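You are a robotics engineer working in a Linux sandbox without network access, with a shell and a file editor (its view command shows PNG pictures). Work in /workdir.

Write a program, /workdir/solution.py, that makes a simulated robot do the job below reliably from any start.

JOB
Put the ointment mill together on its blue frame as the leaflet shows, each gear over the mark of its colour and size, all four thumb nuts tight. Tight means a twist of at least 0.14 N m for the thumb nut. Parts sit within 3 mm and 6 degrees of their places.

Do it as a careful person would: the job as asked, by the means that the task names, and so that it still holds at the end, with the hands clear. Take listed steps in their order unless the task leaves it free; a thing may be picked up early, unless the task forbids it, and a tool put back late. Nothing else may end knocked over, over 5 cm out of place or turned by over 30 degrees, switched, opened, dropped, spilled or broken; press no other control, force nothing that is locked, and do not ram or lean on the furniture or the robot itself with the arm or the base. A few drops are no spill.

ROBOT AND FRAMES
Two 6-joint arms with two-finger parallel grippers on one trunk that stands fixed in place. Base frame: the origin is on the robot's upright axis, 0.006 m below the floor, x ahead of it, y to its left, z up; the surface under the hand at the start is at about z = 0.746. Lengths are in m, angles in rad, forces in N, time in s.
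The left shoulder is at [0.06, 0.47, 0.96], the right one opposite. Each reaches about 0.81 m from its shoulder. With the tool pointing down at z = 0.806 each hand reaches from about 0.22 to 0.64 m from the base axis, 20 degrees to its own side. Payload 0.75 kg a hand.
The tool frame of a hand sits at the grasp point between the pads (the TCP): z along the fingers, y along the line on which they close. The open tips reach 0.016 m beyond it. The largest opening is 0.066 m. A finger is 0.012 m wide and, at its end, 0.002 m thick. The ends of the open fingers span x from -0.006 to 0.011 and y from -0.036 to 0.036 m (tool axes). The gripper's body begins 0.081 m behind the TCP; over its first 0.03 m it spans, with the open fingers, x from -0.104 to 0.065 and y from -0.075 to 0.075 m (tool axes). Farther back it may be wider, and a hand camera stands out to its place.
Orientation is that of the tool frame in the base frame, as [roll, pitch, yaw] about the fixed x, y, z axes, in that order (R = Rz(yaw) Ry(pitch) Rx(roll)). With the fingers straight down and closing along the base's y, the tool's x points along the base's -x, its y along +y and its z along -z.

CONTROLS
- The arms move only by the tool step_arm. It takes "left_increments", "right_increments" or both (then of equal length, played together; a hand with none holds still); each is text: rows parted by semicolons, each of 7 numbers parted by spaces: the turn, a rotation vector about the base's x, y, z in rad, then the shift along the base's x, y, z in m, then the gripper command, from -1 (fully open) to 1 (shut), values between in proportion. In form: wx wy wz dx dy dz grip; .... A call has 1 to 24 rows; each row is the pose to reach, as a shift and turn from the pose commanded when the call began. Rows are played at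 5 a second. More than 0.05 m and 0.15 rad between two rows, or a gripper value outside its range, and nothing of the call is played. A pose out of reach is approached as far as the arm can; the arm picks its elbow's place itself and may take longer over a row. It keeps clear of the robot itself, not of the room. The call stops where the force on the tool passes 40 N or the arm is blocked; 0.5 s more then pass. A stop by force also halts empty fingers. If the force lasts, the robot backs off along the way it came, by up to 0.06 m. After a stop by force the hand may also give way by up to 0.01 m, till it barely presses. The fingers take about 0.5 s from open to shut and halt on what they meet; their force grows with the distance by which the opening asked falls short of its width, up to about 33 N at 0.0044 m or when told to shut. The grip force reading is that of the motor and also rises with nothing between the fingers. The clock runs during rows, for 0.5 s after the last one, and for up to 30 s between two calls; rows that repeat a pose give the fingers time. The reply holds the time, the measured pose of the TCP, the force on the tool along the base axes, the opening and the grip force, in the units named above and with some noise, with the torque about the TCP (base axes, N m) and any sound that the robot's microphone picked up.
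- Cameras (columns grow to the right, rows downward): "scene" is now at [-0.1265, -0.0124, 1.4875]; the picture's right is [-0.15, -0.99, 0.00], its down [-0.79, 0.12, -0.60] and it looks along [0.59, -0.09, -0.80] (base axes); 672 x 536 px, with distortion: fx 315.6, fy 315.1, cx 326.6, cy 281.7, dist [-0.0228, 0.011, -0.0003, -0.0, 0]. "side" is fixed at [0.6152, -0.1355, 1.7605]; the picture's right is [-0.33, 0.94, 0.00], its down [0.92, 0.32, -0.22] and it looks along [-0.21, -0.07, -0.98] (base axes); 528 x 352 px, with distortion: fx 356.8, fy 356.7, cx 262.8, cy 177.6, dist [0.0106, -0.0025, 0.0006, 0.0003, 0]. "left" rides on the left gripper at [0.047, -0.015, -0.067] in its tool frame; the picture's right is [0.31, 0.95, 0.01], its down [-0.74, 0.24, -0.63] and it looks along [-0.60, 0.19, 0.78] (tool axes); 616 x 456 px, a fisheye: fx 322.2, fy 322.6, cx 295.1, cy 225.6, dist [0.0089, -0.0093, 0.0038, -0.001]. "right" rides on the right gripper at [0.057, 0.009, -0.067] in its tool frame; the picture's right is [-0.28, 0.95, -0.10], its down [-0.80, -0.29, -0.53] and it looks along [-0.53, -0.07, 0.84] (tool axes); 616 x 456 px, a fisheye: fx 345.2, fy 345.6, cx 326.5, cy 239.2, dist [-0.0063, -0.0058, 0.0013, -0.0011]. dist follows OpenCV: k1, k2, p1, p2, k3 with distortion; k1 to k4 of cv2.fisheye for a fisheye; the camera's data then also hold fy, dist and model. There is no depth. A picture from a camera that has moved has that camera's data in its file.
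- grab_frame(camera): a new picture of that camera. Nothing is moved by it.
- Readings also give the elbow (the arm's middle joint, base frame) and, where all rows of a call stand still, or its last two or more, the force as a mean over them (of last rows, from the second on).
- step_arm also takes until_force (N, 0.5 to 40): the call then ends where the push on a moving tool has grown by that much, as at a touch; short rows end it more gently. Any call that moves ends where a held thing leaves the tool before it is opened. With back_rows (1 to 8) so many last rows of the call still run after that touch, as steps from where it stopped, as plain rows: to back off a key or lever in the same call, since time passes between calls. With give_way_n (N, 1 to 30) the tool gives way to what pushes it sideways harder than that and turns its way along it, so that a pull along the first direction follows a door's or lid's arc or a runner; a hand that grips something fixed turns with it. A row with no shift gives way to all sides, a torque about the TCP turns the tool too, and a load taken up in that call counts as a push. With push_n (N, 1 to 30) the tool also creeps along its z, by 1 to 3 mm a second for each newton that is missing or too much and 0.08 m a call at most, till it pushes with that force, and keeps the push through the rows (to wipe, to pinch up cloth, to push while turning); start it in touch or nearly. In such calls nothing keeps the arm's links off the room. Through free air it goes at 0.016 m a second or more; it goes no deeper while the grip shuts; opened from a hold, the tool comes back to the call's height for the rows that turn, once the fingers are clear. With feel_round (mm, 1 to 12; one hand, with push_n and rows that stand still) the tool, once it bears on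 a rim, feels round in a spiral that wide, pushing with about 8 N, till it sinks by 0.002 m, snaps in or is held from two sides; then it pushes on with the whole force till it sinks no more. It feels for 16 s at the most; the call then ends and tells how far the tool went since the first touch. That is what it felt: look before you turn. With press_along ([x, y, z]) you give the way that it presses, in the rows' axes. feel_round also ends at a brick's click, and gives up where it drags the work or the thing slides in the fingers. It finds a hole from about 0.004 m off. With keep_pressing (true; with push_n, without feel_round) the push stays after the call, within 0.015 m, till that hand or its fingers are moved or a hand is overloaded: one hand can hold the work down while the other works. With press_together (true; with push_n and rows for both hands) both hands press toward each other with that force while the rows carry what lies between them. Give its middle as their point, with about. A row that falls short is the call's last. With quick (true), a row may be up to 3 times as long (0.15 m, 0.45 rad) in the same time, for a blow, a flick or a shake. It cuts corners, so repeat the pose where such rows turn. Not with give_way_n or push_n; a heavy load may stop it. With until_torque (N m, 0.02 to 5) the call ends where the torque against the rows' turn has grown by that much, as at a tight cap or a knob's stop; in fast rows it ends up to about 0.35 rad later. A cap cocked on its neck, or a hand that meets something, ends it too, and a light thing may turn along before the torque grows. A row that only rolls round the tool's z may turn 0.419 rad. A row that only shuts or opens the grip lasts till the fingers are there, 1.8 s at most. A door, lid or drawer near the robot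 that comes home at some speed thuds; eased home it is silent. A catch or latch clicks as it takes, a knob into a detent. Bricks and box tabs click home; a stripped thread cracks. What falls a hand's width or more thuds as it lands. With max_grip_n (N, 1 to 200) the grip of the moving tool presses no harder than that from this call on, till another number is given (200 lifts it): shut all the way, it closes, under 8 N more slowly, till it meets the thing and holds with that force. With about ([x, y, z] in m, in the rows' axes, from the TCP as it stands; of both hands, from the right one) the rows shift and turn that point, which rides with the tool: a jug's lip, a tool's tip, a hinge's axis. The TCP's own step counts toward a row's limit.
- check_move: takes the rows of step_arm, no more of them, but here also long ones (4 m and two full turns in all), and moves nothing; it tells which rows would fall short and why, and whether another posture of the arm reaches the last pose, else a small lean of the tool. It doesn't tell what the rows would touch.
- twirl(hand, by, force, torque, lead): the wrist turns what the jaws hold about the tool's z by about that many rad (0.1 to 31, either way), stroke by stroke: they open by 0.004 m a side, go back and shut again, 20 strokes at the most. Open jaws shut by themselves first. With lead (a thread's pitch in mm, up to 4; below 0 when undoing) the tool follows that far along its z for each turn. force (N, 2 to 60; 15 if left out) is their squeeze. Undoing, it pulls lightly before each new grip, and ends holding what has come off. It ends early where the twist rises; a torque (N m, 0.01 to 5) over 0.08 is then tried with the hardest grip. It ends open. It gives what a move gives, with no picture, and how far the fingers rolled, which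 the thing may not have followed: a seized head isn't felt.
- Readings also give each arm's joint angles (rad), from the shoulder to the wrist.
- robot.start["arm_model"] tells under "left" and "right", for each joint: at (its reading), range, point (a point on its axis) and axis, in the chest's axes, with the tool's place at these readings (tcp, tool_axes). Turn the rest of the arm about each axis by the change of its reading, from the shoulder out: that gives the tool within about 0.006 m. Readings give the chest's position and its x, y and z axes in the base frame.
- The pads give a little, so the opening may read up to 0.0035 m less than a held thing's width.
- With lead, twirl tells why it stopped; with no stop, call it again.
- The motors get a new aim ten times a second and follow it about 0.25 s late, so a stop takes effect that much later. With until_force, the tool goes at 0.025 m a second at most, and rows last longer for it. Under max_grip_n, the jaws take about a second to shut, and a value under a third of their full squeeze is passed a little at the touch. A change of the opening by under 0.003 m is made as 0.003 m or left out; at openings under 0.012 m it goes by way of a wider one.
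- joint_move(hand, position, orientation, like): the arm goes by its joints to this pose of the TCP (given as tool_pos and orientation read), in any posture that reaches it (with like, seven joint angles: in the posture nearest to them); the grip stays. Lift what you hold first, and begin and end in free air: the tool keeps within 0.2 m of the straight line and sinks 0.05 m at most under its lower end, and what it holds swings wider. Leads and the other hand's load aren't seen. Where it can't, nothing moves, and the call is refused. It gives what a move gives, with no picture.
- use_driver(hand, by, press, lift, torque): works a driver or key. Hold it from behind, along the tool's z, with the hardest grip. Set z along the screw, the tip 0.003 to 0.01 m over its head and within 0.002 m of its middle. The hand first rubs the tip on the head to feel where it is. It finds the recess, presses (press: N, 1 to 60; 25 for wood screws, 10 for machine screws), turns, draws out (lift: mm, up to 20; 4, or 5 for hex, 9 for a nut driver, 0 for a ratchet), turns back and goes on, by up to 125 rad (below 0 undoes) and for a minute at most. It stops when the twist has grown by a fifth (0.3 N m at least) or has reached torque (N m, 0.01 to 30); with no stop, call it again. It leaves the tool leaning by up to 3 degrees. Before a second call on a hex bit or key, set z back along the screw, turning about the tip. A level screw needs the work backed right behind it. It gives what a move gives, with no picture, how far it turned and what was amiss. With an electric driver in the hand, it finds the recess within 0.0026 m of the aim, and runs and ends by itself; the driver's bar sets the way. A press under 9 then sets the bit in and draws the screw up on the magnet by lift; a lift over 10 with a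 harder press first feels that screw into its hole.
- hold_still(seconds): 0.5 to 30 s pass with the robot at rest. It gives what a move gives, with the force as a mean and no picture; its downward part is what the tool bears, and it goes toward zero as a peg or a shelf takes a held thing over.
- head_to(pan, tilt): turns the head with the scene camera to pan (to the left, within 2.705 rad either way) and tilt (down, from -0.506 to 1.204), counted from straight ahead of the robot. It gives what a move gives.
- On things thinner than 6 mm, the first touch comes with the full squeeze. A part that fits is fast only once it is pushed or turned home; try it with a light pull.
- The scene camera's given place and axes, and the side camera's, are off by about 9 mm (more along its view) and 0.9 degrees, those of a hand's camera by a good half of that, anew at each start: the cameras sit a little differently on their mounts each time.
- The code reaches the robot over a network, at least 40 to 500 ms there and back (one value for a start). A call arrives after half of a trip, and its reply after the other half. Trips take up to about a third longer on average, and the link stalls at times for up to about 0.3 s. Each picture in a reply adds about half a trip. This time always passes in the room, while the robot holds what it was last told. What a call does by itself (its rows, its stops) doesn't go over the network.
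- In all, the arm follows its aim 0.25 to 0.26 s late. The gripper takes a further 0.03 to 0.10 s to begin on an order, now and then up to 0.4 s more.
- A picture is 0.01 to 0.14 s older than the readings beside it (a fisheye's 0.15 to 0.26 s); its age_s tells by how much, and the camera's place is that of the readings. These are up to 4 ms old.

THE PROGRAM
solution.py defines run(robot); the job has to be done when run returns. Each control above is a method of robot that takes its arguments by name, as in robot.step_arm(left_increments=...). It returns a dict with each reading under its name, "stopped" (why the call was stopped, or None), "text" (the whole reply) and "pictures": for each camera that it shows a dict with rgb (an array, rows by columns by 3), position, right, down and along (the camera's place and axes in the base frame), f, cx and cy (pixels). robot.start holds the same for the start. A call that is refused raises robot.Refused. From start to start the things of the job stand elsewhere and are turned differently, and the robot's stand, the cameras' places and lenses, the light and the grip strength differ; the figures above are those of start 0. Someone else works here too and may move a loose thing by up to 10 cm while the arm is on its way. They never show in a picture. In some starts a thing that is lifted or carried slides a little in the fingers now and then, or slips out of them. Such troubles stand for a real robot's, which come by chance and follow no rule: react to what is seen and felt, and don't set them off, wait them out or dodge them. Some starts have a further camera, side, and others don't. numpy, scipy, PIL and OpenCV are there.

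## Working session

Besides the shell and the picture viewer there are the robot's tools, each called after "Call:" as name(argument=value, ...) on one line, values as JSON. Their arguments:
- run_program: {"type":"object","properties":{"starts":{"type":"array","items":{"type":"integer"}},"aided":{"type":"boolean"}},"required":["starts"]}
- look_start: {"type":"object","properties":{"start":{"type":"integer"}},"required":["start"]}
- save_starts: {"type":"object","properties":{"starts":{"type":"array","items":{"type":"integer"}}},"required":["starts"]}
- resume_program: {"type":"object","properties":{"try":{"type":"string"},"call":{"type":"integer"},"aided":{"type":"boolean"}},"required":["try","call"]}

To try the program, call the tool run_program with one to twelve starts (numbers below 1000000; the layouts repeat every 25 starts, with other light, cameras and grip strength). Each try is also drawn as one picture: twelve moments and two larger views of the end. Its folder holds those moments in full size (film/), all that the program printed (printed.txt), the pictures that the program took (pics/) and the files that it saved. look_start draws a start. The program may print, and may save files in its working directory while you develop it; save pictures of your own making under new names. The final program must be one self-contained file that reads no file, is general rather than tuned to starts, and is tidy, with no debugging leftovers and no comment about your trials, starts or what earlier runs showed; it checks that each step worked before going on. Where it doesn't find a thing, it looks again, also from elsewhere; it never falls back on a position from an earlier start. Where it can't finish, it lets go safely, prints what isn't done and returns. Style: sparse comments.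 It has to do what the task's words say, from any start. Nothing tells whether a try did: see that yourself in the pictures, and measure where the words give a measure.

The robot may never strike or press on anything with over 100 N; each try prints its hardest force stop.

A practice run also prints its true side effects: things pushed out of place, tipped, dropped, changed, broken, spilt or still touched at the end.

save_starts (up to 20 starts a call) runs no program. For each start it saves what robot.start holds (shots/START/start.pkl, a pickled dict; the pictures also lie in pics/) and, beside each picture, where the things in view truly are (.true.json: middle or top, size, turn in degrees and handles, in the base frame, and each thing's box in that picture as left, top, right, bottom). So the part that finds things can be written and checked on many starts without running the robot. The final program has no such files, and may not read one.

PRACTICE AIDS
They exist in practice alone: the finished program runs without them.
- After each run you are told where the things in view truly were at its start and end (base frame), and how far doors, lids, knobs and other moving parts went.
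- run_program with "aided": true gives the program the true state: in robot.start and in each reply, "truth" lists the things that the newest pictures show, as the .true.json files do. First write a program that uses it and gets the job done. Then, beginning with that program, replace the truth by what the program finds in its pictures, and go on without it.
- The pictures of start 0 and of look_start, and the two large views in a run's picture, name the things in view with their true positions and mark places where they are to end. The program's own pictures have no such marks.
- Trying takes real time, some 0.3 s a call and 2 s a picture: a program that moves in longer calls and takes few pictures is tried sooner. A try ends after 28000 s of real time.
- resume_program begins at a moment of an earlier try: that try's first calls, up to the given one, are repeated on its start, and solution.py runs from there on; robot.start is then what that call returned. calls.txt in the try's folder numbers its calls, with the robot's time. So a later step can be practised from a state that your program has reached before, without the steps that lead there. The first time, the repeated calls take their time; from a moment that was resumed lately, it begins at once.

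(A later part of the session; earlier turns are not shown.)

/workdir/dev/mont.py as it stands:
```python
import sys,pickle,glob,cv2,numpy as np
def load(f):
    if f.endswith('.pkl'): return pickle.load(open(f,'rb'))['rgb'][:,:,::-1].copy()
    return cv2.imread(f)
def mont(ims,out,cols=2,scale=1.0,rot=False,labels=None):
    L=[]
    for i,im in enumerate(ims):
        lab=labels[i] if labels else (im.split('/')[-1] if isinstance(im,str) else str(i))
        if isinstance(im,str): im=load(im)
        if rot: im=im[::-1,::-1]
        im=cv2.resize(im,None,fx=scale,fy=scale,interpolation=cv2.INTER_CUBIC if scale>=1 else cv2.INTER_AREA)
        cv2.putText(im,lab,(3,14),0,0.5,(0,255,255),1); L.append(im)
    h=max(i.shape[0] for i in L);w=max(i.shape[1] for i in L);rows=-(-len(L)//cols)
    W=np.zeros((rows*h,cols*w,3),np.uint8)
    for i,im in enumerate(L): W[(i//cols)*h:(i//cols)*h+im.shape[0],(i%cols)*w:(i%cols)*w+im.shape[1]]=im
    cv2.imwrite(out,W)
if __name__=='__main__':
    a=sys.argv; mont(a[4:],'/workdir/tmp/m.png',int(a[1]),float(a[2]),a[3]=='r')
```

Call:
run_program(starts=[16,22,8,13], aided=true)

```text
start 16: the program ran to its end; ended at 213 s after 106 calls; force stops 0; side effects: none; picture: runs/011_start16/film.png
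truly, at the start (base frame, m): mill frame middle [0.503, -0.112, 0.805], turned -101.0 degrees; drive roller middle [0.673, 0.057, 0.778], turned -115.0 degrees; feed roller middle [0.567, 0.113, 0.778], turned -115.0 degrees; outlet roller middle [0.616, 0.075, 0.78], turned -115.0 degrees; clamp bar middle [0.577, -0.255, 0.75], turned -98.0 degrees; gear guard middle [0.605, -0.38, 0.798], turned -84.0 degrees; clamp bar middle [0.554, -0.327, 0.75], turned -87.0 degrees; gear guard middle [0.619, -0.442, 0.798], turned 89.0 degrees; hopper middle [0.414, -0.378, 0.76], turned -111.0 degrees; outlet chute middle [0.421, -0.257, 0.775], turned -17.0 degrees; catch pot middle [0.407, 0.111, 0.755], turned -68.0 degrees; thumb nut middle [0.433, 0.226, 0.747], turned -164.0 degrees; thumb nut middle [0.49, 0.205, 0.747], turned 175.0 degrees; thumb nut middle [0.417, 0.05, 0.747], turned -171.0 degrees; thumb nut middle [0.484, 0.09, 0.747], turned -136.0 degrees
truly, at the end (base frame, m): mill frame middle [0.503, -0.112, 0.805], turned -101.0 degrees; drive roller middle [0.673, 0.057, 0.778], turned -115.0 degrees; feed roller middle [0.567, 0.113, 0.778], turned -115.0 degrees; outlet roller middle [0.616, 0.075, 0.78], turned -115.0 degrees; clamp bar middle [0.577, -0.255, 0.75], turned -98.0 degrees; gear guard middle [0.605, -0.38, 0.798], turned -84.0 degrees; clamp bar middle [0.554, -0.327, 0.75], turned -87.0 degrees; gear guard middle [0.619, -0.442, 0.798], turned 89.0 degrees; hopper middle [0.414, -0.378, 0.76], turned -111.0 degrees; outlet chute middle [0.421, -0.257, 0.775], turned -17.0 degrees; catch pot middle [0.407, 0.111, 0.755], turned -68.0 degrees; thumb nut middle [0.433, 0.226, 0.747], turned -164.0 degrees; thumb nut middle [0.487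, 0.112, 0.747], turned 177.0 degrees; thumb nut middle [0.417, 0.05, 0.747], turned -171.0 degrees; thumb nut middle [0.383, 0.18, 0.747], turned -137.0 degrees; epidermis block middle [0.375, -0.504, 0.748], turned -88.0 degrees
p
    self.reach_for(part, carry)
    ~~~~~~~~~~~~~~^^^^^^^^^^^^^
  File "solution.py", line 2106, in g
    try: r = f(s, *a, **k)
             ~^^^^^^^^^^^^
  File "solution.py", line 1776, in reach_for
    self.sight(arm, part, 1.5 * MM, 1 * DEG)
    ~~~~~~~~~~^^^^^^^^^^^^^^^^^^^^^^^^^^^^^^
  File "solution.py", line 2106, in g
    try: r = f(s, *a, **k)
             ~^^^^^^^^^^^^
  File "solution.py", line 1763, in sight
    raise Lost(part)
<run_path>.Lost: the thumb nut is not where it was

calls 106 wall 316 cpu 83

start 22: the program ran to its end; ended at 206 s after 125 calls; force stops 0; side effects: the hand isn't clear of om frame; picture: runs/011_start22/film.png
truly, at the start (base frame, m): mill frame middle [0.471, -0.08, 0.809], turned -90.0 degrees; drive roller middle [0.65, 0.142, 0.784], turned -101.0 degrees; feed roller middle [0.537, 0.171, 0.784], turned -101.0 degrees; outlet roller middle [0.591, 0.146, 0.786], turned -101.0 degrees; clamp bar middle [0.59, -0.246, 0.757], turned -83.0 degrees; gear guard middle [0.556, -0.365, 0.803], turned -92.0 degrees; clamp bar middle [0.552, -0.309, 0.757], turned -91.0 degrees; gear guard middle [0.587, -0.415, 0.803], turned 79.0 degrees; hopper middle [0.387, -0.363, 0.766], turned -118.0 degrees; outlet chute middle [0.411, -0.24, 0.781], turned -17.0 degrees; catch pot middle [0.386, 0.079, 0.762], turned -90.0 degrees; thumb nut middle [0.349, 0.198, 0.754], turned 157.0 degrees; thumb nut middle [0.436, 0.218, 0.754], turned 169.0 degrees; thumb nut middle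 [0.44, 0.121, 0.754], turned -161.0 degrees; thumb nut middle [0.401, 0.184, 0.754], turned 158.0 degrees; roller cradle middle [0.593, 0.153, 0.76], turned -101.0 degrees
truly, at the end (base frame, m): mill frame middle [0.325, -0.08, 0.809], turned -94.0 degrees; drive roller middle [0.636, 0.169, 0.784], turned -102.0 degrees; feed roller middle [0.524, 0.202, 0.784], turned -102.0 degrees; outlet roller middle [0.578, 0.174, 0.786], turned -102.0 degrees; clamp bar middle [0.59, -0.246, 0.757], turned -83.0 degrees; gear guard middle [0.556, -0.365, 0.803], turned -92.0 degrees; clamp bar middle [0.552, -0.309, 0.757], turned -91.0 degrees; gear guard middle [0.587, -0.415, 0.803], turned 79.0 degrees; hopper middle [0.387, -0.363, 0.766], turned -118.0 degrees; outlet chute middle [0.411, -0.24, 0.781], turned -17.0 degrees; catch pot middle [0.386, 0.079, 0.762], turned -90.0 degrees; thumb nut middle [0.349, 0.198, 0.754], turned 157.0 degrees; thumb nut middle [0.436, 0.218, 0.754], turned 169.0 degrees; thumb nut middle [0.44, 0.121, 0.754], turned -161.0 degrees; thumb nut middle [0.401, 0.184, 0.754], turned 158.0 degrees; epidermis block middle [0.382, -0.492, 0.757], turned -127.0 degrees
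                 ~~~~~~~~~~~^^^^^^^^^^^^^^^^^^^^^^^^^^
  File "solution.py", line 1950, in persist
    self.recover(trouble)
    ~~~~~~~~~~~~^^^^^^^^^
  File "solution.py", line 2106, in g
    try: r = f(s, *a, **k)
             ~^^^^^^^^^^^^
  File "solution.py", line 1962, in recover
    self.world.forget(trouble.part)
    ~~~~~~~~~~~~~~~~~^^^^^^^^^^^^^^
  File "solution.py", line 1337, in forget
    self.parts.remove(part)
    ~~~~~~~~~~~~~~~~~^^^^^^
ValueError: list.remove(x): x not in list

calls 125 wall 330 cpu 84

start 8: the program ran to its end; ended at 176 s after 102 calls; force stops 0; side effects: the hand isn't clear of om frame; picture: runs/011_start8/film.png
truly, at the start (base frame, m): mill frame middle [0.483, -0.031, 0.811], turned -98.0 degrees; drive roller middle [0.649, 0.214, 0.784], turned -92.0 degrees; feed roller middle [0.525, 0.225, 0.783], turned -92.0 degrees; outlet roller middle [0.587, 0.208, 0.786], turned -92.0 degrees; clamp bar middle [0.602, -0.177, 0.754], turned -86.0 degrees; gear guard middle [0.608, -0.284, 0.804], turned -76.0 degrees; clamp bar middle [0.59, -0.224, 0.754], turned -85.0 degrees; gear guard middle [0.693, -0.355, 0.804], turned 82.0 degrees; hopper middle [0.428, -0.301, 0.765], turned -123.0 degrees; outlet chute middle [0.451, -0.199, 0.78], turned 4.0 degrees; catch pot middle [0.427, 0.135, 0.76], turned -55.0 degrees; thumb nut middle [0.355, 0.286, 0.752], turned -156.0 degrees; thumb nut middle [0.358, 0.174, 0.752], turned 169.0 degrees; thumb nut middle [0.321, 0.119, 0.752], turned 175.0 degrees; thumb nut middle [0.415, 0.239, 0.752], turned -151.0 degrees; epidermis block middle [0.403, -0.434, 0.752], turned -59.0 degrees
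truly, at the end (base frame, m): mill frame middle [0.459, -0.028, 0.811], turned -97.0 degrees; drive roller middle [0.649, 0.214, 0.784], turned -92.0 degrees; feed roller middle [0.525, 0.225, 0.783], turned -92.0 degrees; outlet roller middle [0.587, 0.208, 0.786], turned -92.0 degrees; clamp bar middle [0.602, -0.177, 0.754], turned -86.0 degrees; gear guard middle [0.608, -0.284, 0.804], turned -76.0 degrees; clamp bar middle [0.59, -0.224, 0.754], turned -85.0 degrees; gear guard middle [0.693, -0.355, 0.804], turned 82.0 degrees; hopper middle [0.428, -0.301, 0.765], turned -123.0 degrees; outlet chute middle [0.451, -0.199, 0.78], turned 4.0 degrees; catch pot middle [0.427, 0.135, 0.76], turned -55.0 degrees; thumb nut middle [0.355, 0.286, 0.752], turned -156.0 degrees; thumb nut middle [0.358, 0.174, 0.752], turned 169.0 degrees; thumb nut middle [0.321, 0.119, 0.752], turned 175.0 degrees; thumb nut middle [0.415, 0.239, 0.752], turned -151.0 degrees; roller cradle middle [0.587, 0.216, 0.758], turned -92.0 degrees
                 ~~~~~~~~~~~^^^^^^^^^^^^^^^^^^^^^^^^^^
  File "solution.py", line 1950, in persist
    self.recover(trouble)
    ~~~~~~~~~~~~^^^^^^^^^
  File "solution.py", line 2106, in g
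    try: r = f(s, *a, **k)
             ~^^^^^^^^^^^^
  File "solution.py", line 1962, in recover
    self.world.forget(trouble.part)
    ~~~~~~~~~~~~~~~~~^^^^^^^^^^^^^^
  File "solution.py", line 1337, in forget
    self.parts.remove(part)
    ~~~~~~~~~~~~~~~~~^^^^^^
ValueError: list.remove(x): x not in list

calls 102 wall 298 cpu 84

start 13: the program ran to its end; ended at 223 s after 131 calls; force stops 0; side effects: the hand isn't clear of om frame; picture: runs/011_start13/film.png
truly, at the start (base frame, m): mill frame middle [0.512, -0.063, 0.806], turned -87.0 degrees; drive roller middle [0.652, 0.131, 0.781], turned -106.0 degrees; feed roller middle [0.541, 0.17, 0.78], turned -105.0 degrees; outlet roller middle [0.594, 0.14, 0.783], turned -106.0 degrees; clamp bar middle [0.602, -0.19, 0.753], turned -87.0 degrees; gear guard middle [0.672, -0.335, 0.8], turned -113.0 degrees; clamp bar middle [0.585, -0.264, 0.753], turned -90.0 degrees; gear guard middle [0.622, -0.39, 0.8], turned 73.0 degrees; hopper middle [0.396, -0.36, 0.763], turned -78.0 degrees; outlet chute middle [0.438, -0.24, 0.778], turned -21.0 degrees; catch pot middle [0.319, 0.083, 0.758], turned -122.0 degrees; thumb nut middle [0.293, 0.13, 0.751], turned 174.0 degrees; thumb nut middle [0.332, 0.199, 0.751], turned 168.0 degrees; thumb nut middle [0.371, 0.132, 0.751], turned -163.0 degrees; thumb nut middle [0.443, 0.097, 0.751], turned 176.0 degrees; epidermis block middle [0.462, -0.456, 0.752], turned -85.0 degrees
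truly, at the end (base frame, m): mill frame middle [0.35, -0.076, 0.806], turned -94.0 degrees; drive roller middle [0.642, 0.186, 0.781], turned -103.0 degrees; feed roller middle [0.53, 0.221, 0.78], turned -103.0 degrees; outlet roller middle [0.583, 0.192, 0.783], turned -103.0 degrees; clamp bar middle [0.602, -0.19, 0.753], turned -87.0 degrees; gear guard middle [0.672, -0.335, 0.8], turned -113.0 degrees; clamp bar middle [0.585, -0.264, 0.753], turned -90.0 degrees; gear guard middle [0.622, -0.39, 0.8], turned 73.0 degrees; hopper middle [0.396, -0.36, 0.763], turned -78.0 degrees; outlet chute middle [0.438, -0.24, 0.778], turned -21.0 degrees; catch pot middle [0.319, 0.083, 0.758], turned -122.0 degrees; thumb nut middle [0.293, 0.13, 0.751], turned 174.0 degrees; thumb nut middle [0.332, 0.199, 0.751], turned 168.0 degrees; thumb nut middle [0.371, 0.132, 0.751], turned -163.0 degrees; thumb nut middle [0.443, 0.097, 0.751], turned 176.0 degrees; epidermis block middle [0.462, -0.456, 0.752], turned -85.0 degrees
                 ~~~~~~~~~~~^^^^^^^^^^^^^^^^^^^^^^^^^^
  File "solution.py", line 1950, in persist
    self.recover(trouble)
    ~~~~~~~~~~~~^^^^^^^^^
  File "solution.py", line 2106, in g
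    try: r = f(s, *a, **k)
             ~^^^^^^^^^^^^
  File "solution.py", line 1962, in recover
    self.world.forget(trouble.part)
    ~~~~~~~~~~~~~~~~~^^^^^^^^^^^^^^
  File "solution.py", line 1337, in forget
    self.parts.remove(part)
    ~~~~~~~~~~~~~~~~~^^^^^^
ValueError: list.remove(x): x not in list

calls 131 wall 354 cpu 86
```

```bash
cd /workdir && for r in 8 22; do echo == $r; awk '/CHECKPOINT survey/{f=1} f' runs/011_start$r/log.txt | grep -v "^ *File\|^ *~\|^    [a-z]" | cut -c1-210 | head -48; done; awk '$1>=88' runs/011_start8/moves.txt | cut -c1-260
```

```text
== 8
  58   126 CHECKPOINT survey
  58   126 bring_rollers
  58   126  =frame_track (.,())
  58   126  =best_carry drive roller <left c0.2 lean17 drop0>
  58   126  =best_carry feed roller <left c0.1 lean7 drop0>
  58   126  =best_carry outlet roller <left c0.0 lean0 drop0>
  58   126 bring_frame
  58   126  =frame_track (.,())
  58   126  =best_carry frame <left c0.9 lean32 drop0>
  58   126  =best_carry frame <right c0.9 lean32 drop0>
  58   126  slide frame frame (<left c0.9 lean32 drop0>,<right c0.9 lean32 drop0>) .
  58   126   reach_for frame <left c0.9 lean32 drop0>
  59   130    =travel left [450.4  37.7 908.1]@82 [-4.3  2.4 12.   1.9 -0.2  0. ]
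  61   132     =track frame 0.78 ['0.79/614', 'p0.97'] moved [-0.7 -0.5  0.2 -0.1  0.  -0. ] vs truth [-4.7 -1.9 -0.9] yaw -98/-98 tilt 0/0
  63   134    =settle True 2 [ 0.3  0.1  1.3 -0.3 -0.2  0.2] lead [ 3.8 -1.2 -2.6]
  65   135     =track frame 0.79 ['0.80/551', 'p0.97'] moved [-0.1  0.2 -0.1 -0.1  0.1  0.1] vs truth [-4.7 -1.7 -0.9] yaw -98/-98 tilt 0/0
  71   140    =settle False 6 [-0.3 -0.6  1.1  0.4  0.4 -0.2] lead [ 1.7 -4.   0.5]
  73   142    =settle False 2 [-1.7 -0.2 -2.4  0.1  0.3 -0.1] lead [ 2.9 -1.9  0.4]
  75   144    =settle True 2 [-0.1  0.7 -0.2  0.1  0.2 -0.1] lead [ 3.6 -2.1 -1.1]
  76   145   =set_grip left 0.00 5.50
  76   145   reach_for frame <right c0.9 lean32 drop0>
  77   149    =travel right [432. -93. 908.]@-98 [-5.5 -2.1 15.7 -1.9 -0.  -0.2]
  79   150     =track frame 0.79 ['0.80/540', 'p1.00'] moved [-0.2 -0.5  0.   0.  -0.  -0.1] vs truth [-5.  -2.3 -0.9] yaw -98/-98 tilt 0/0
  84   156    =settle True 5 [ 0.7 -0.7 -0.1 -0.3  1.1  0. ] lead [2.  2.5 0.4]
  86   157     =track frame 0.79 ['0.80/445', 'p1.00'] moved [ 0.1  0.5 -0.1 -0.  -0.   0.1] vs truth [-4.9 -1.9 -0.9] yaw -98/-98 tilt 0/0
  89   160    =settle True 3 [ 0.6  0.3  1.4  0.1  0.  -0. ] lead [-1.3  2.5 -3.4]
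  91   161    =settle False 2 [-0.8  0.1 -0.5 -0.2 -0.3  0.2] lead [ 0.5  1.6 -3.1]
  95   165    =settle False 4 [ 0.5 -0.9 -1.8  0.  -0.1 -0.3] lead [ 1.2  2.1 -0.2]
  96   166   =set_grip right 0.00 5.50
  98   170   !! step_arm stopped in row 5 (right hand): the held thing left the tool; the commanded pose is now the measured one 
  98   170   TROUBLE slide the frame is not where it was
  98   170 recover the frame is not where it was
  99   171  =set_grip left 17.50 17.70
 101   174  =set_grip right 12.00 12.00
 102   176 Traceback (most recent call last):
<run_path>.Lost: the frame is not where it was

During handling of the above exception, another exception occurred:

Traceback (most recent call last):
ValueError: list.remove(x): x not in list

== 22
  58   123 CHECKPOINT survey
  58   123 bring_rollers
  58   123  =frame_track (.,())
  58   123  =best_carry drive roller None
  58   123  =best_carry feed roller <left c0.2 lean12 drop0>
  58   123  =best_carry outlet roller <left c0.1 lean12 drop0>
  58   123  shift_cradle ([586.9 169.5 747.5]@-100,[581.9 184.5 747.5]@-100)
  58   123   =best_carry drive roller None
  58   123   =best_carry feed roller <left c0.1 lean0 drop0>
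  58   123   =best_carry outlet roller <left c1.5 lean12 drop6>
  58   123   slide cradle feed roller (<left c0.1 lean0 drop0>) ([586.9 169.5 747.5]@-100,[581.9 184.5 747.5]@-100)
  58   123    reach_for feed roller <left c0.1 lean0 drop0>
  59   128     =travel left [534.4 161.8 840.6]@98 [-4.8  0.3 14.8  0.4  2.3  0. ]
  61   129      =track feed roller 0.82 ['0.85/181', 'p0.86'] moved [ 0.9  0.3  0.6 -0.   0.2 -0.4] vs truth [0.6 1.7 0.5] yaw -101/-101 tilt 0/0
  66   134     =settle True 5 [ 0.1  0.6 -0.7  0.4  0.6  0.2] lead [ 2.2 -3.1  0.4]
  68   135      =track feed roller 0.80 ['0.83/172', 'p0.86'] moved [ 0.2 -0.1 -0.  -0.1 -0.1  0. ] vs truth [0.6 1.7 0.5] yaw -101/-101 tilt 0/0
  71   138     =settle True 3 [ 0.1 -0.4  0.3  0.2  0.5 -0. ] lead [ 0.3 -1.2 -1.1]
  73   140     =settle False 2 [-0.3  0.   1.5 -0.1  0.   0.1] lead [ 0.3 -0.8 -5.2]
  74   140     =settle True 1 [ 0.1 -0.   1.6  0.2 -0.3 -0. ] lead [ 0.2 -0.8 -5.6]
  75   142    =set_grip left 0.00 32.80
  81   151    =set_grip left 42.48 42.80
  82   152 bring_frame
  82   152  =frame_track (.,())
  82   152  =best_carry frame <left c0.8 lean32 drop0>
  82   152  =best_carry frame <right c0.9 lean32 drop0>
  82   152  slide frame frame (<left c0.8 lean32 drop0>,<right c0.9 lean32 drop0>) .
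  82   152   reach_for frame <left c0.8 lean32 drop0>
  84   161    =travel left [436.1 -16.4 904.7]@90 [-0.3  1.2  6.8  2.1  0.3  0.6]
  86   162     =track frame 0.79 ['0.80/557', 'p1.00'] moved [ 0.1 -0.6  0.4 -0.   0.   0. ] vs truth [0.3 1.3 0.6] yaw -90/-90 tilt 0/0
  88   164    =settle True 2 [-0.5 -0.3  0.4  0.2 -0.3 -0.1] lead [ 1.8  0.5 -3.5]
  90   165     =track frame 0.78 ['0.79/472', 'p1.00'] moved [ 0.3  0.2  0.2  0.  -0.  -0. ] vs truth [0.5 1.4 0.6] yaw -90/-90 tilt 0/0
  96   170    =settle False 6 [-0.4  0.3  0.1  0.4  0.2 -0.1] lead [ 1.9 -3.6  2.2]
  98   172    =settle False 2 [-0.1 -0.7  2.1 -0.3 -0.1 -0.1] lead [ 0.2  0.1 -4.7]
  99   173    =settle True 1 [-0.6  0.1  0.4  0.   0.1 -0.1] lead [ 0.8 -0.1 -4. ]
 100   174   =set_grip left 0.00 5.00
 100   174   reach_for frame <right c0.9 lean32 drop0>
 101   178    =travel right [ 436.3 -140.4  904.8]@-90 [-5.1 -2.8 14.  -1.5  0.4 -0.1]
 103   179     =track frame 0.83 ['0.84/509', 'p0.97'] moved [ 0.2  0.4  0.3  0.  -0.1 -0. ] vs truth [0.5 1.7 0.6] yaw -90/-90 tilt 0/0
 105   181    =settle True 2 [ 0.5  0.6  0.7 -0.2 -0.1 -0.1] lead [ 2.4 -0.6 -3.3]
 107   182     =track frame 0.81 ['0.82/448', 'p0.96'] moved [ 0.   0.1  0.   0.  -0.   0.1] vs truth [0.3 1.6 0.6] yaw -90/-90 tilt 0/0
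 109   184    =settle True 2 [ 0.3 -0.5  0.2  0.2  0.1 -0.2] lead [ 2.5  0.4 -3.3]
 110   185    =settle True 1 [ 1.  -0.3  1.2  0.2 -0.  -0. ] lead [ 1.6  0.6 -3.2]
 114   188    =settle False 4 [-0.7 -0.6 -0.8  0.2  0.2 -0.1] lead [ 3.   0.6 -1.8]
 115   190   =set_grip right 0.00 5.00
 121   200   !! step_arm stopped in row 5 (left hand): the held thing left the tool; the commanded pose is now the measured one 
 121   200   TROUBLE slide the frame is not where it was
 121   200 recover the frame is not where it was
 122   201  =set_grip left 12.00 11.90
88 step_arm r [440.8 -93.7 886.8] F[1.9 1.4 3.9] o31.9 d[-2.4 -0.9 -0.3 -1.9 -0.1 -2.9 37.6]
89 step_arm r [440.5 -93.2 886.5] F[0.9 0.2 4.8] o31.9 d[-0.3 -1.2  1.1 -0.7  0.1 -1.2 37.6]
90 step_arm r [439.  -92.7 873.1] F[ 1.  -0.4  4.1] o31.9 d[ -2.3  -1.   -1.1  -0.3  -0.5 -14.4  37.6]
91 step_arm r [439.3 -93.7 870.4] F[1.6 0.4 2.6] o31.9 d[-3.2 -0.7 -0.8  0.9 -0.9 -1.5 37.6]
92 step_arm r [438.1 -93.2 864.4] F[ 0.2 -0.3  4.5] o31.9 d[ 2.3  3.6 -2.8  0.7 -0.2 -6.3 37.6]
93 step_arm r [440.1 -93.2 863.4] F[-0.4 -0.9  4.3] o31.9 d[ 3.1 -2.4 -5.2  1.7 -0.6 -1.1 37.6]
94 step_arm r [440.8 -94.7 861.3] F[-0.4 -0.5  3. ] o31.9 d[-3.2 -0.1 -1.2  0.1 -0.5 -0.4 37.6]
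95 step_arm r [440.8 -94.9 861.1] F[-4.1 -0.9  1.3] o31.9 d[-1.   5.2  3.7 -0.5  0.7  1.5 37.6]
96 step_arm r [440.4 -95.2 860.9] F[-3.8 -2.8  1. ] o5.5 d[   0.    0.    0.    0.    0.    0. 1000.]
97 step_arm l [445.4  45.8 861. ] F[ 22.5 -16.8  -5.1] o5.5 r [428.3 -99.7 861.9] F[19.9 13.7 -6.7] o5.5 d[   1.3    1.    24.   -29.    -0.1    4.8 1000. ]  d[  -1.3   -0.2   21.4  -26.1   -0.4    3.7 1000. ]
98 step_arm l [431.1  55.  860.1] F[ 2.9 -3.6 -0.4] o5.5 r [385.4 -94.9 857.8] F[-3.3 -2.1  0.4] o0.0 d[   1.7    1.1   28.1  -31.8   -0.6   -1.2 1000. ]  d[  -1.7   -0.3   25.3  -28.2   -1.1    0.9 1000. ]
99 step_arm l [431.   54.8 860.2] F[ 0.7 -0.4  0.3] o17.7 d[  0.    0.    0.    0.    0.    0.  469.7]
100 step_arm l [430.1  54.5 900.8] F[ 1.  -0.4 -6.8] o17.7 d[ -3.9   2.   -4.2  -1.3  -0.6  54.4 469.7]
101 step_arm r [385.6 -94.8 857.9] F[1.5 0.9 1.5] o12.0 d[  0.    0.    0.    0.    0.    0.  636.4]
102 step_arm r [383.1 -96.2 900.4] F[ 0.8  1.8 -6.4] o12.0 d[  5.9   2.5   5.4  -0.5   1.   54.6 636.4]
```

```bash
cd /workdir && awk '$1>=75 && $1<=82' runs/011_start22/moves.txt | cut -c1-260;  awk '$1>=115' runs/011_start22/moves.txt | cut -c1-260; echo;  grep " r " runs/011_start13/moves.txt | grep " l "| cut -c1-260; ls runs/011_start8/ov | tail -5; ls runs/011_start8/film; awk '/CHECKPOINT survey/{f=1} f' runs/011_start16/log.txt | grep -v "^ *File\|^ *~\|^    [a-z]" | cut -c1-210 | tail -32
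```

```text
75 step_arm l [534.9 159.4 790. ] F[-2.7  1.9  4.3] o32.8 d[   0.    0.    0.    0.    0.    0. 1000.]
76 step_arm l [528.4 166.7 790.1] F[ 21.7 -15.6  -3.3] o32.8 d[   0.     0.9   -1.4   -5.    15.     8.5 1000. ]
77 step_arm l [518.1 179.6 790.2] F[ 18.3 -15.3  -3.2] o32.8 d[  -0.5    0.9   16.9   -3.5   22.8    0.2 1000. ]
78 step_arm l [518.2 179.7 790.2] F[-6.7 -2.6  4.3] o32.8 d[  -0.7   -0.4   37.2    6.7    9.9   -8.9 1000. ]
79 step_arm l [523.9 190.1 790.2] F[-13.7   2.4   3.9] o32.8 d[  -0.3   -0.6   35.8    6.7    9.8    0.1 1000. ]
80 step_arm l [522.1 191.4 790.8] F[-9.4  6.9 -1.5] o32.8 d[  -9.3   40.3  -77.4  -16.6  -25.6    4.6 1000. ]
81 step_arm l [520.4 191.7 790.8] F[-9.6  6.1  2. ] o42.8 d[   0.     0.     0.     0.     0.     0.  -287.3]
82 step_arm l [518.9 192.4 828.6] F[ 1.7  0.  -6.3] o42.8 d[   1.6   -1.1    5.3    1.6   -0.2   54.7 -287.3]
115 step_arm r [ 432.5 -142.5  850.2] F[-1.3 -0.7  2.2] o5.0 d[   0.    0.    0.    0.    0.    0. 1000.]
116 step_arm l [415.8 -15.3 848.1] F[ 17.5 -18.1  -4.2] o5.0 r [ 413.9 -142.1  848.9] F[18.7 11.4 -7.8] o5.0 d[  -1.5   -0.5   -2.3  -27.1    1.6    7.7 1000. ]  d[   0.6   -0.4    0.5  -27.     1.5    5.6 1000. ]
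117 step_arm l [390.  -10.3 844.3] F[ 18.1 -18.8  -7.3] o5.0 r [ 385.8 -142.4  846.6] F[ 15.7  12.6 -13.3] o5.0 d[  -2.6   -0.8   10.2  -31.1    0.8   -1.8 1000. ]  d[   1.2    0.1   14.2  -29.2    0.7   -1.3 1000. ]
118 step_arm l [362.4  -7.8 841.8] F[ 16.  -14.8  -6.9] o5.0 r [ 358.2 -143.5  844.7] F[ 16.   11.9 -12.8] o5.0 d[  -3.5   -1.1   22.8  -31.9    0.1   -3.7 1000. ]  d[   1.3    0.5   26.5  -28.4   -0.1   -2.3 1000. ]
119 step_arm l [334.5  -6.4 840.3] F[ 16.3 -15.2  -1.6] o5.4 r [ 330.5 -144.3  844. ] F[14.1 10.8 -5.6] o5.0 d[  -3.5   -0.9   21.1  -31.8    0.6   -2.6 1000. ]  d[   1.2    0.3   24.2  -28.4    0.5   -1.9 1000. ]
120 step_arm l [307.3  -4.5 839.8] F[ 15.4 -13.4  -1.4] o5.0 r [ 303.7 -144.5  843. ] F[15.3  9.7 -5.6] o5.4 d[  -3.6   -0.7   19.5  -31.5    1.5   -1.5 1000. ]  d[   0.9    0.    22.1  -28.5    1.4   -0.7 1000. ]
121 step_arm l [246.1 -11.3 836.9] F[-0.7  1.6 -1.1] o0.0 r [ 283.6 -145.2  842.7] F[-0.5  0.6  0.1] o5.0 d[  -3.6   -0.5   16.3  -31.3    1.9   -0.5 1000. ]  d[   0.9   -0.2   18.6  -28.6    1.9   -1.  1000. ]
122 step_arm l [245.9 -11.1 836.8] F[-1.8  1.6 -1.1] o11.9 d[  0.    0.    0.    0.    0.    0.  636.4]
123 step_arm l [246.5  -8.7 879.4] F[ 0.8  0.  -7. ] o11.9 d[  0.7  -2.7   4.8   1.1  -0.2  53.7 636.4]
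124 step_arm r [ 283.5 -144.3  843.3] F[1.8 1.7 1. ] o17.3 d[  0.    0.    0.    0.    0.    0.  484.9]
125 step_arm r [ 281.9 -147.6  888.4] F[ 0.3  1.4 -7.8] o17.3 d[ -6.8  -3.6  -4.6   1.1  -0.7  53.9 484.9]

121 step_arm l [459.   -0.1 849.5] F[ 17.  -16.6   0.2] o5.2 r [ 466.8 -132.   853.7] F[24.1 14.9 -6. ] o5.2 d[  -0.1    0.1   -7.   -24.9   -0.5    3.6 1000. ]  d[  -1.     0.8   -8.1  -25.7   -0.3    6.6 1000. ]
122 step_arm l [433.8   4.3 843.9] F[ 17.3 -15.1  -0.5] o5.2 r [ 435.8 -134.8  849.4] F[21.3 13.3 -9.1] o5.2 d[  -0.1    0.1   -2.1  -29.9   -0.5   -1.1 1000. ]  d[  -1.     0.6   -3.8  -30.    -0.2   -1.7 1000. ]
123 step_arm l [408.7   6.4 840.2] F[ 18.4 -14.6   0.7] o5.2 r [ 409.4 -136.5  846.6] F[19.5 11.9 -3.6] o5.2 d[   0.4   -0.2   29.2  -31.9   -1.4   -5.7 1000. ]  d[   0.1   -0.4   27.6  -27.9   -1.1   -4.1 1000. ]
124 step_arm l [383.1   7.  839.8] F[ 17.2 -11.5   0.2] o5.2 r [ 383.4 -137.9  845.2] F[18.4  9.4 -3. ] o5.6 d[   0.7   -0.3   29.6  -32.    -1.6   -3.7 1000. ]  d[   0.1   -0.4   28.1  -27.8   -1.4   -2.8 1000. ]
125 step_arm l [354.5   6.4 839.5] F[ 16.  -10.9  -0.1] o5.2 r [ 356.1 -139.4  845. ] F[19.6 12.1 -4.6] o5.2 d[   0.9   -0.4   23.7  -31.6   -1.3   -0.4 1000. ]  d[  -0.3   -0.1   22.3  -28.3   -1.2   -1.4 1000. ]
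126 step_arm l [327.6   6.6 839. ] F[17.5 -9.1  0.7] o5.2 r [ 329.2 -141.   844.8] F[17.7  7.2 -1.4] o5.6 d[   0.8   -0.4    8.6  -30.5   -0.5   -0.3 1000. ]  d[  -1.     0.4    7.3  -29.4   -0.5   -0.3 1000. ]
127 step_arm l [268.7  -5.1 833.4] F[-2.4  2.5 -0.1] o0.0 r [ 314.2 -144.4  844.6] F[-0.5  1.3 -0.6] o5.2 d[   0.8   -0.4    0.6  -28.9    0.    -0.5 1000. ]  d[  -1.4    0.6   -0.6  -29.     0.1   -0.1 1000. ]
0056_right.jpg
0061_left.jpg
0065_left.jpg
0079_right.jpg
0086_right.jpg
00_0s.png
01_8s.png
02_24s.png
03_38s.png
04_49s.png
05_62s.png
06_68s.png
07_84s.png
08_126s.png
09_140s.png
10_158s.png
11_176s.png
  69   158     =settle True 2 [ 0.1  0.3  0.7  0.1 -0.1 -0.2] lead [ 2.2 -3.4 -0.7]
  71   160     =settle False 2 [ 0.1 -0.9  1.5 -0.3 -0.  -0.1] lead [ 2.2 -1.6 -3.8]
  72   162     =settle True 1 [-0.2  0.1  1.5 -0.1  0.  -0.2] lead [ 2.4 -1.9 -4.1]
  73   163    =set_grip left 0.00 23.00
  76   166     =track thumb nut 0.57 ['0.62/60', 'p1.00'] moved [-0.4 -0.   0.2 -0.2 -0.3 -0. ] vs truth [-3.5  0.1 -0.2] yaw 0/-136 tilt 2/2
  76   166   set_down thumb nut <left c0.0 lean0 drop0>
  77   171    =travel left [380.3 178.6 778.7]@-44 [-1.2 -0.2 20.9 -0.8  0.7 -0.1]
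  78   172    =settle True 1 [-0.5  1.8  0.3 -0.5  0.1  0.1] lead [ 1.5 -1.7 -5.8]
  81   175    =sink 3 [ 0.5  1.1  1.  -0.2 -0.6 -0.3] lead [ 1.1 -2.5 -7.6] F [ 0.2  0.4 11.5]
  81   175    release thumb nut <left c0.0 lean0 drop0> . [380.5 179.7 739.2]@-0
  83   178     =set_grip left 38.05 38.00
  86   181     =track thumb nut 0.74 ['0.80/65', 'p1.00'] moved [ 0.8 -0.1  0.5 -0.  -0.  -0. ] vs truth [-2.1 -0.2 -0. ] yaw -0/-137 tilt 0/0
  86   181  put_aside thumb nut .
  86   181    =best_carry thumb nut <left c0.0 lean0 drop0>
  86   181   =ferry thumb nut <left c0.0 lean0 drop0>
  86   181   pick thumb nut <left c0.0 lean0 drop0>
  86   181    reach_for thumb nut <left c0.0 lean0 drop0>
  87   184     =travel left [487.9 204.5 807.7]@0 [-4.9  3.9 13.9 -0.5  1.   0.3]
  89   185      =track thumb nut 0.77 ['0.84/64', 'p1.00'] moved [ 0.1  0.2  0.1  0.  -0.   0. ] vs truth [-2.1 -0.3 -0.1] yaw -0/175 tilt 0/0
  94   191     =settle True 5 [-0.2 -0.1 -0.   0.2  0.3  0.1] lead [ 0.8 -2.3 -2.9]
  96   193      =track thumb nut 0.00 ['0.03/65', 'p0.05'] moved [ 0.  0.  0. -0.  0.  0.] vs truth [ 54.9 -21.3  -0.1] yaw -0/-164 tilt 0/0
  96   193      TROUBLE sight the thumb nut is not where it was
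  96   193 recover the thumb nut is not where it was
  96   193  search_table .
  97   196   =travel left [404.  272.8 989.4]@-30 [ 1.6 -1.4 12.5 -0.3  1.3 -0.4]
 100   202   =travel left [309.7 194.1 945.2]@-82 [-0.9  1.4 14.2  0.9 -0.4  0.4]
 104   211   =travel left [473.9 360.1 962.7]@7 [-4.6  0.7 14.3  0.8  2.1 -0.4]
 106   212    =track thumb nut 0.00 ['0.92/208', 'p1.00'] moved [ 0.  0.  0.  0. -0. -0.] vs truth [-1.5 -1.8 -0. ] yaw 0/177 tilt 0/0
 106   212   =find thumb nut vs truth [-1.5 -1.8 -0. ] yaw 0/177 tilt 0/0
 106   212 Traceback (most recent call last):
<run_path>.Lost: the thumb nut is not where it was
```

```bash
cd /workdir && python3 dev/mont.py 2 0.7 n runs/011_start8/ov/0079_right.jpg runs/011_start8/ov/0086_right.jpg $(ls runs/011_start16/ov/* | tail -2)
```

```text
(no output)
```

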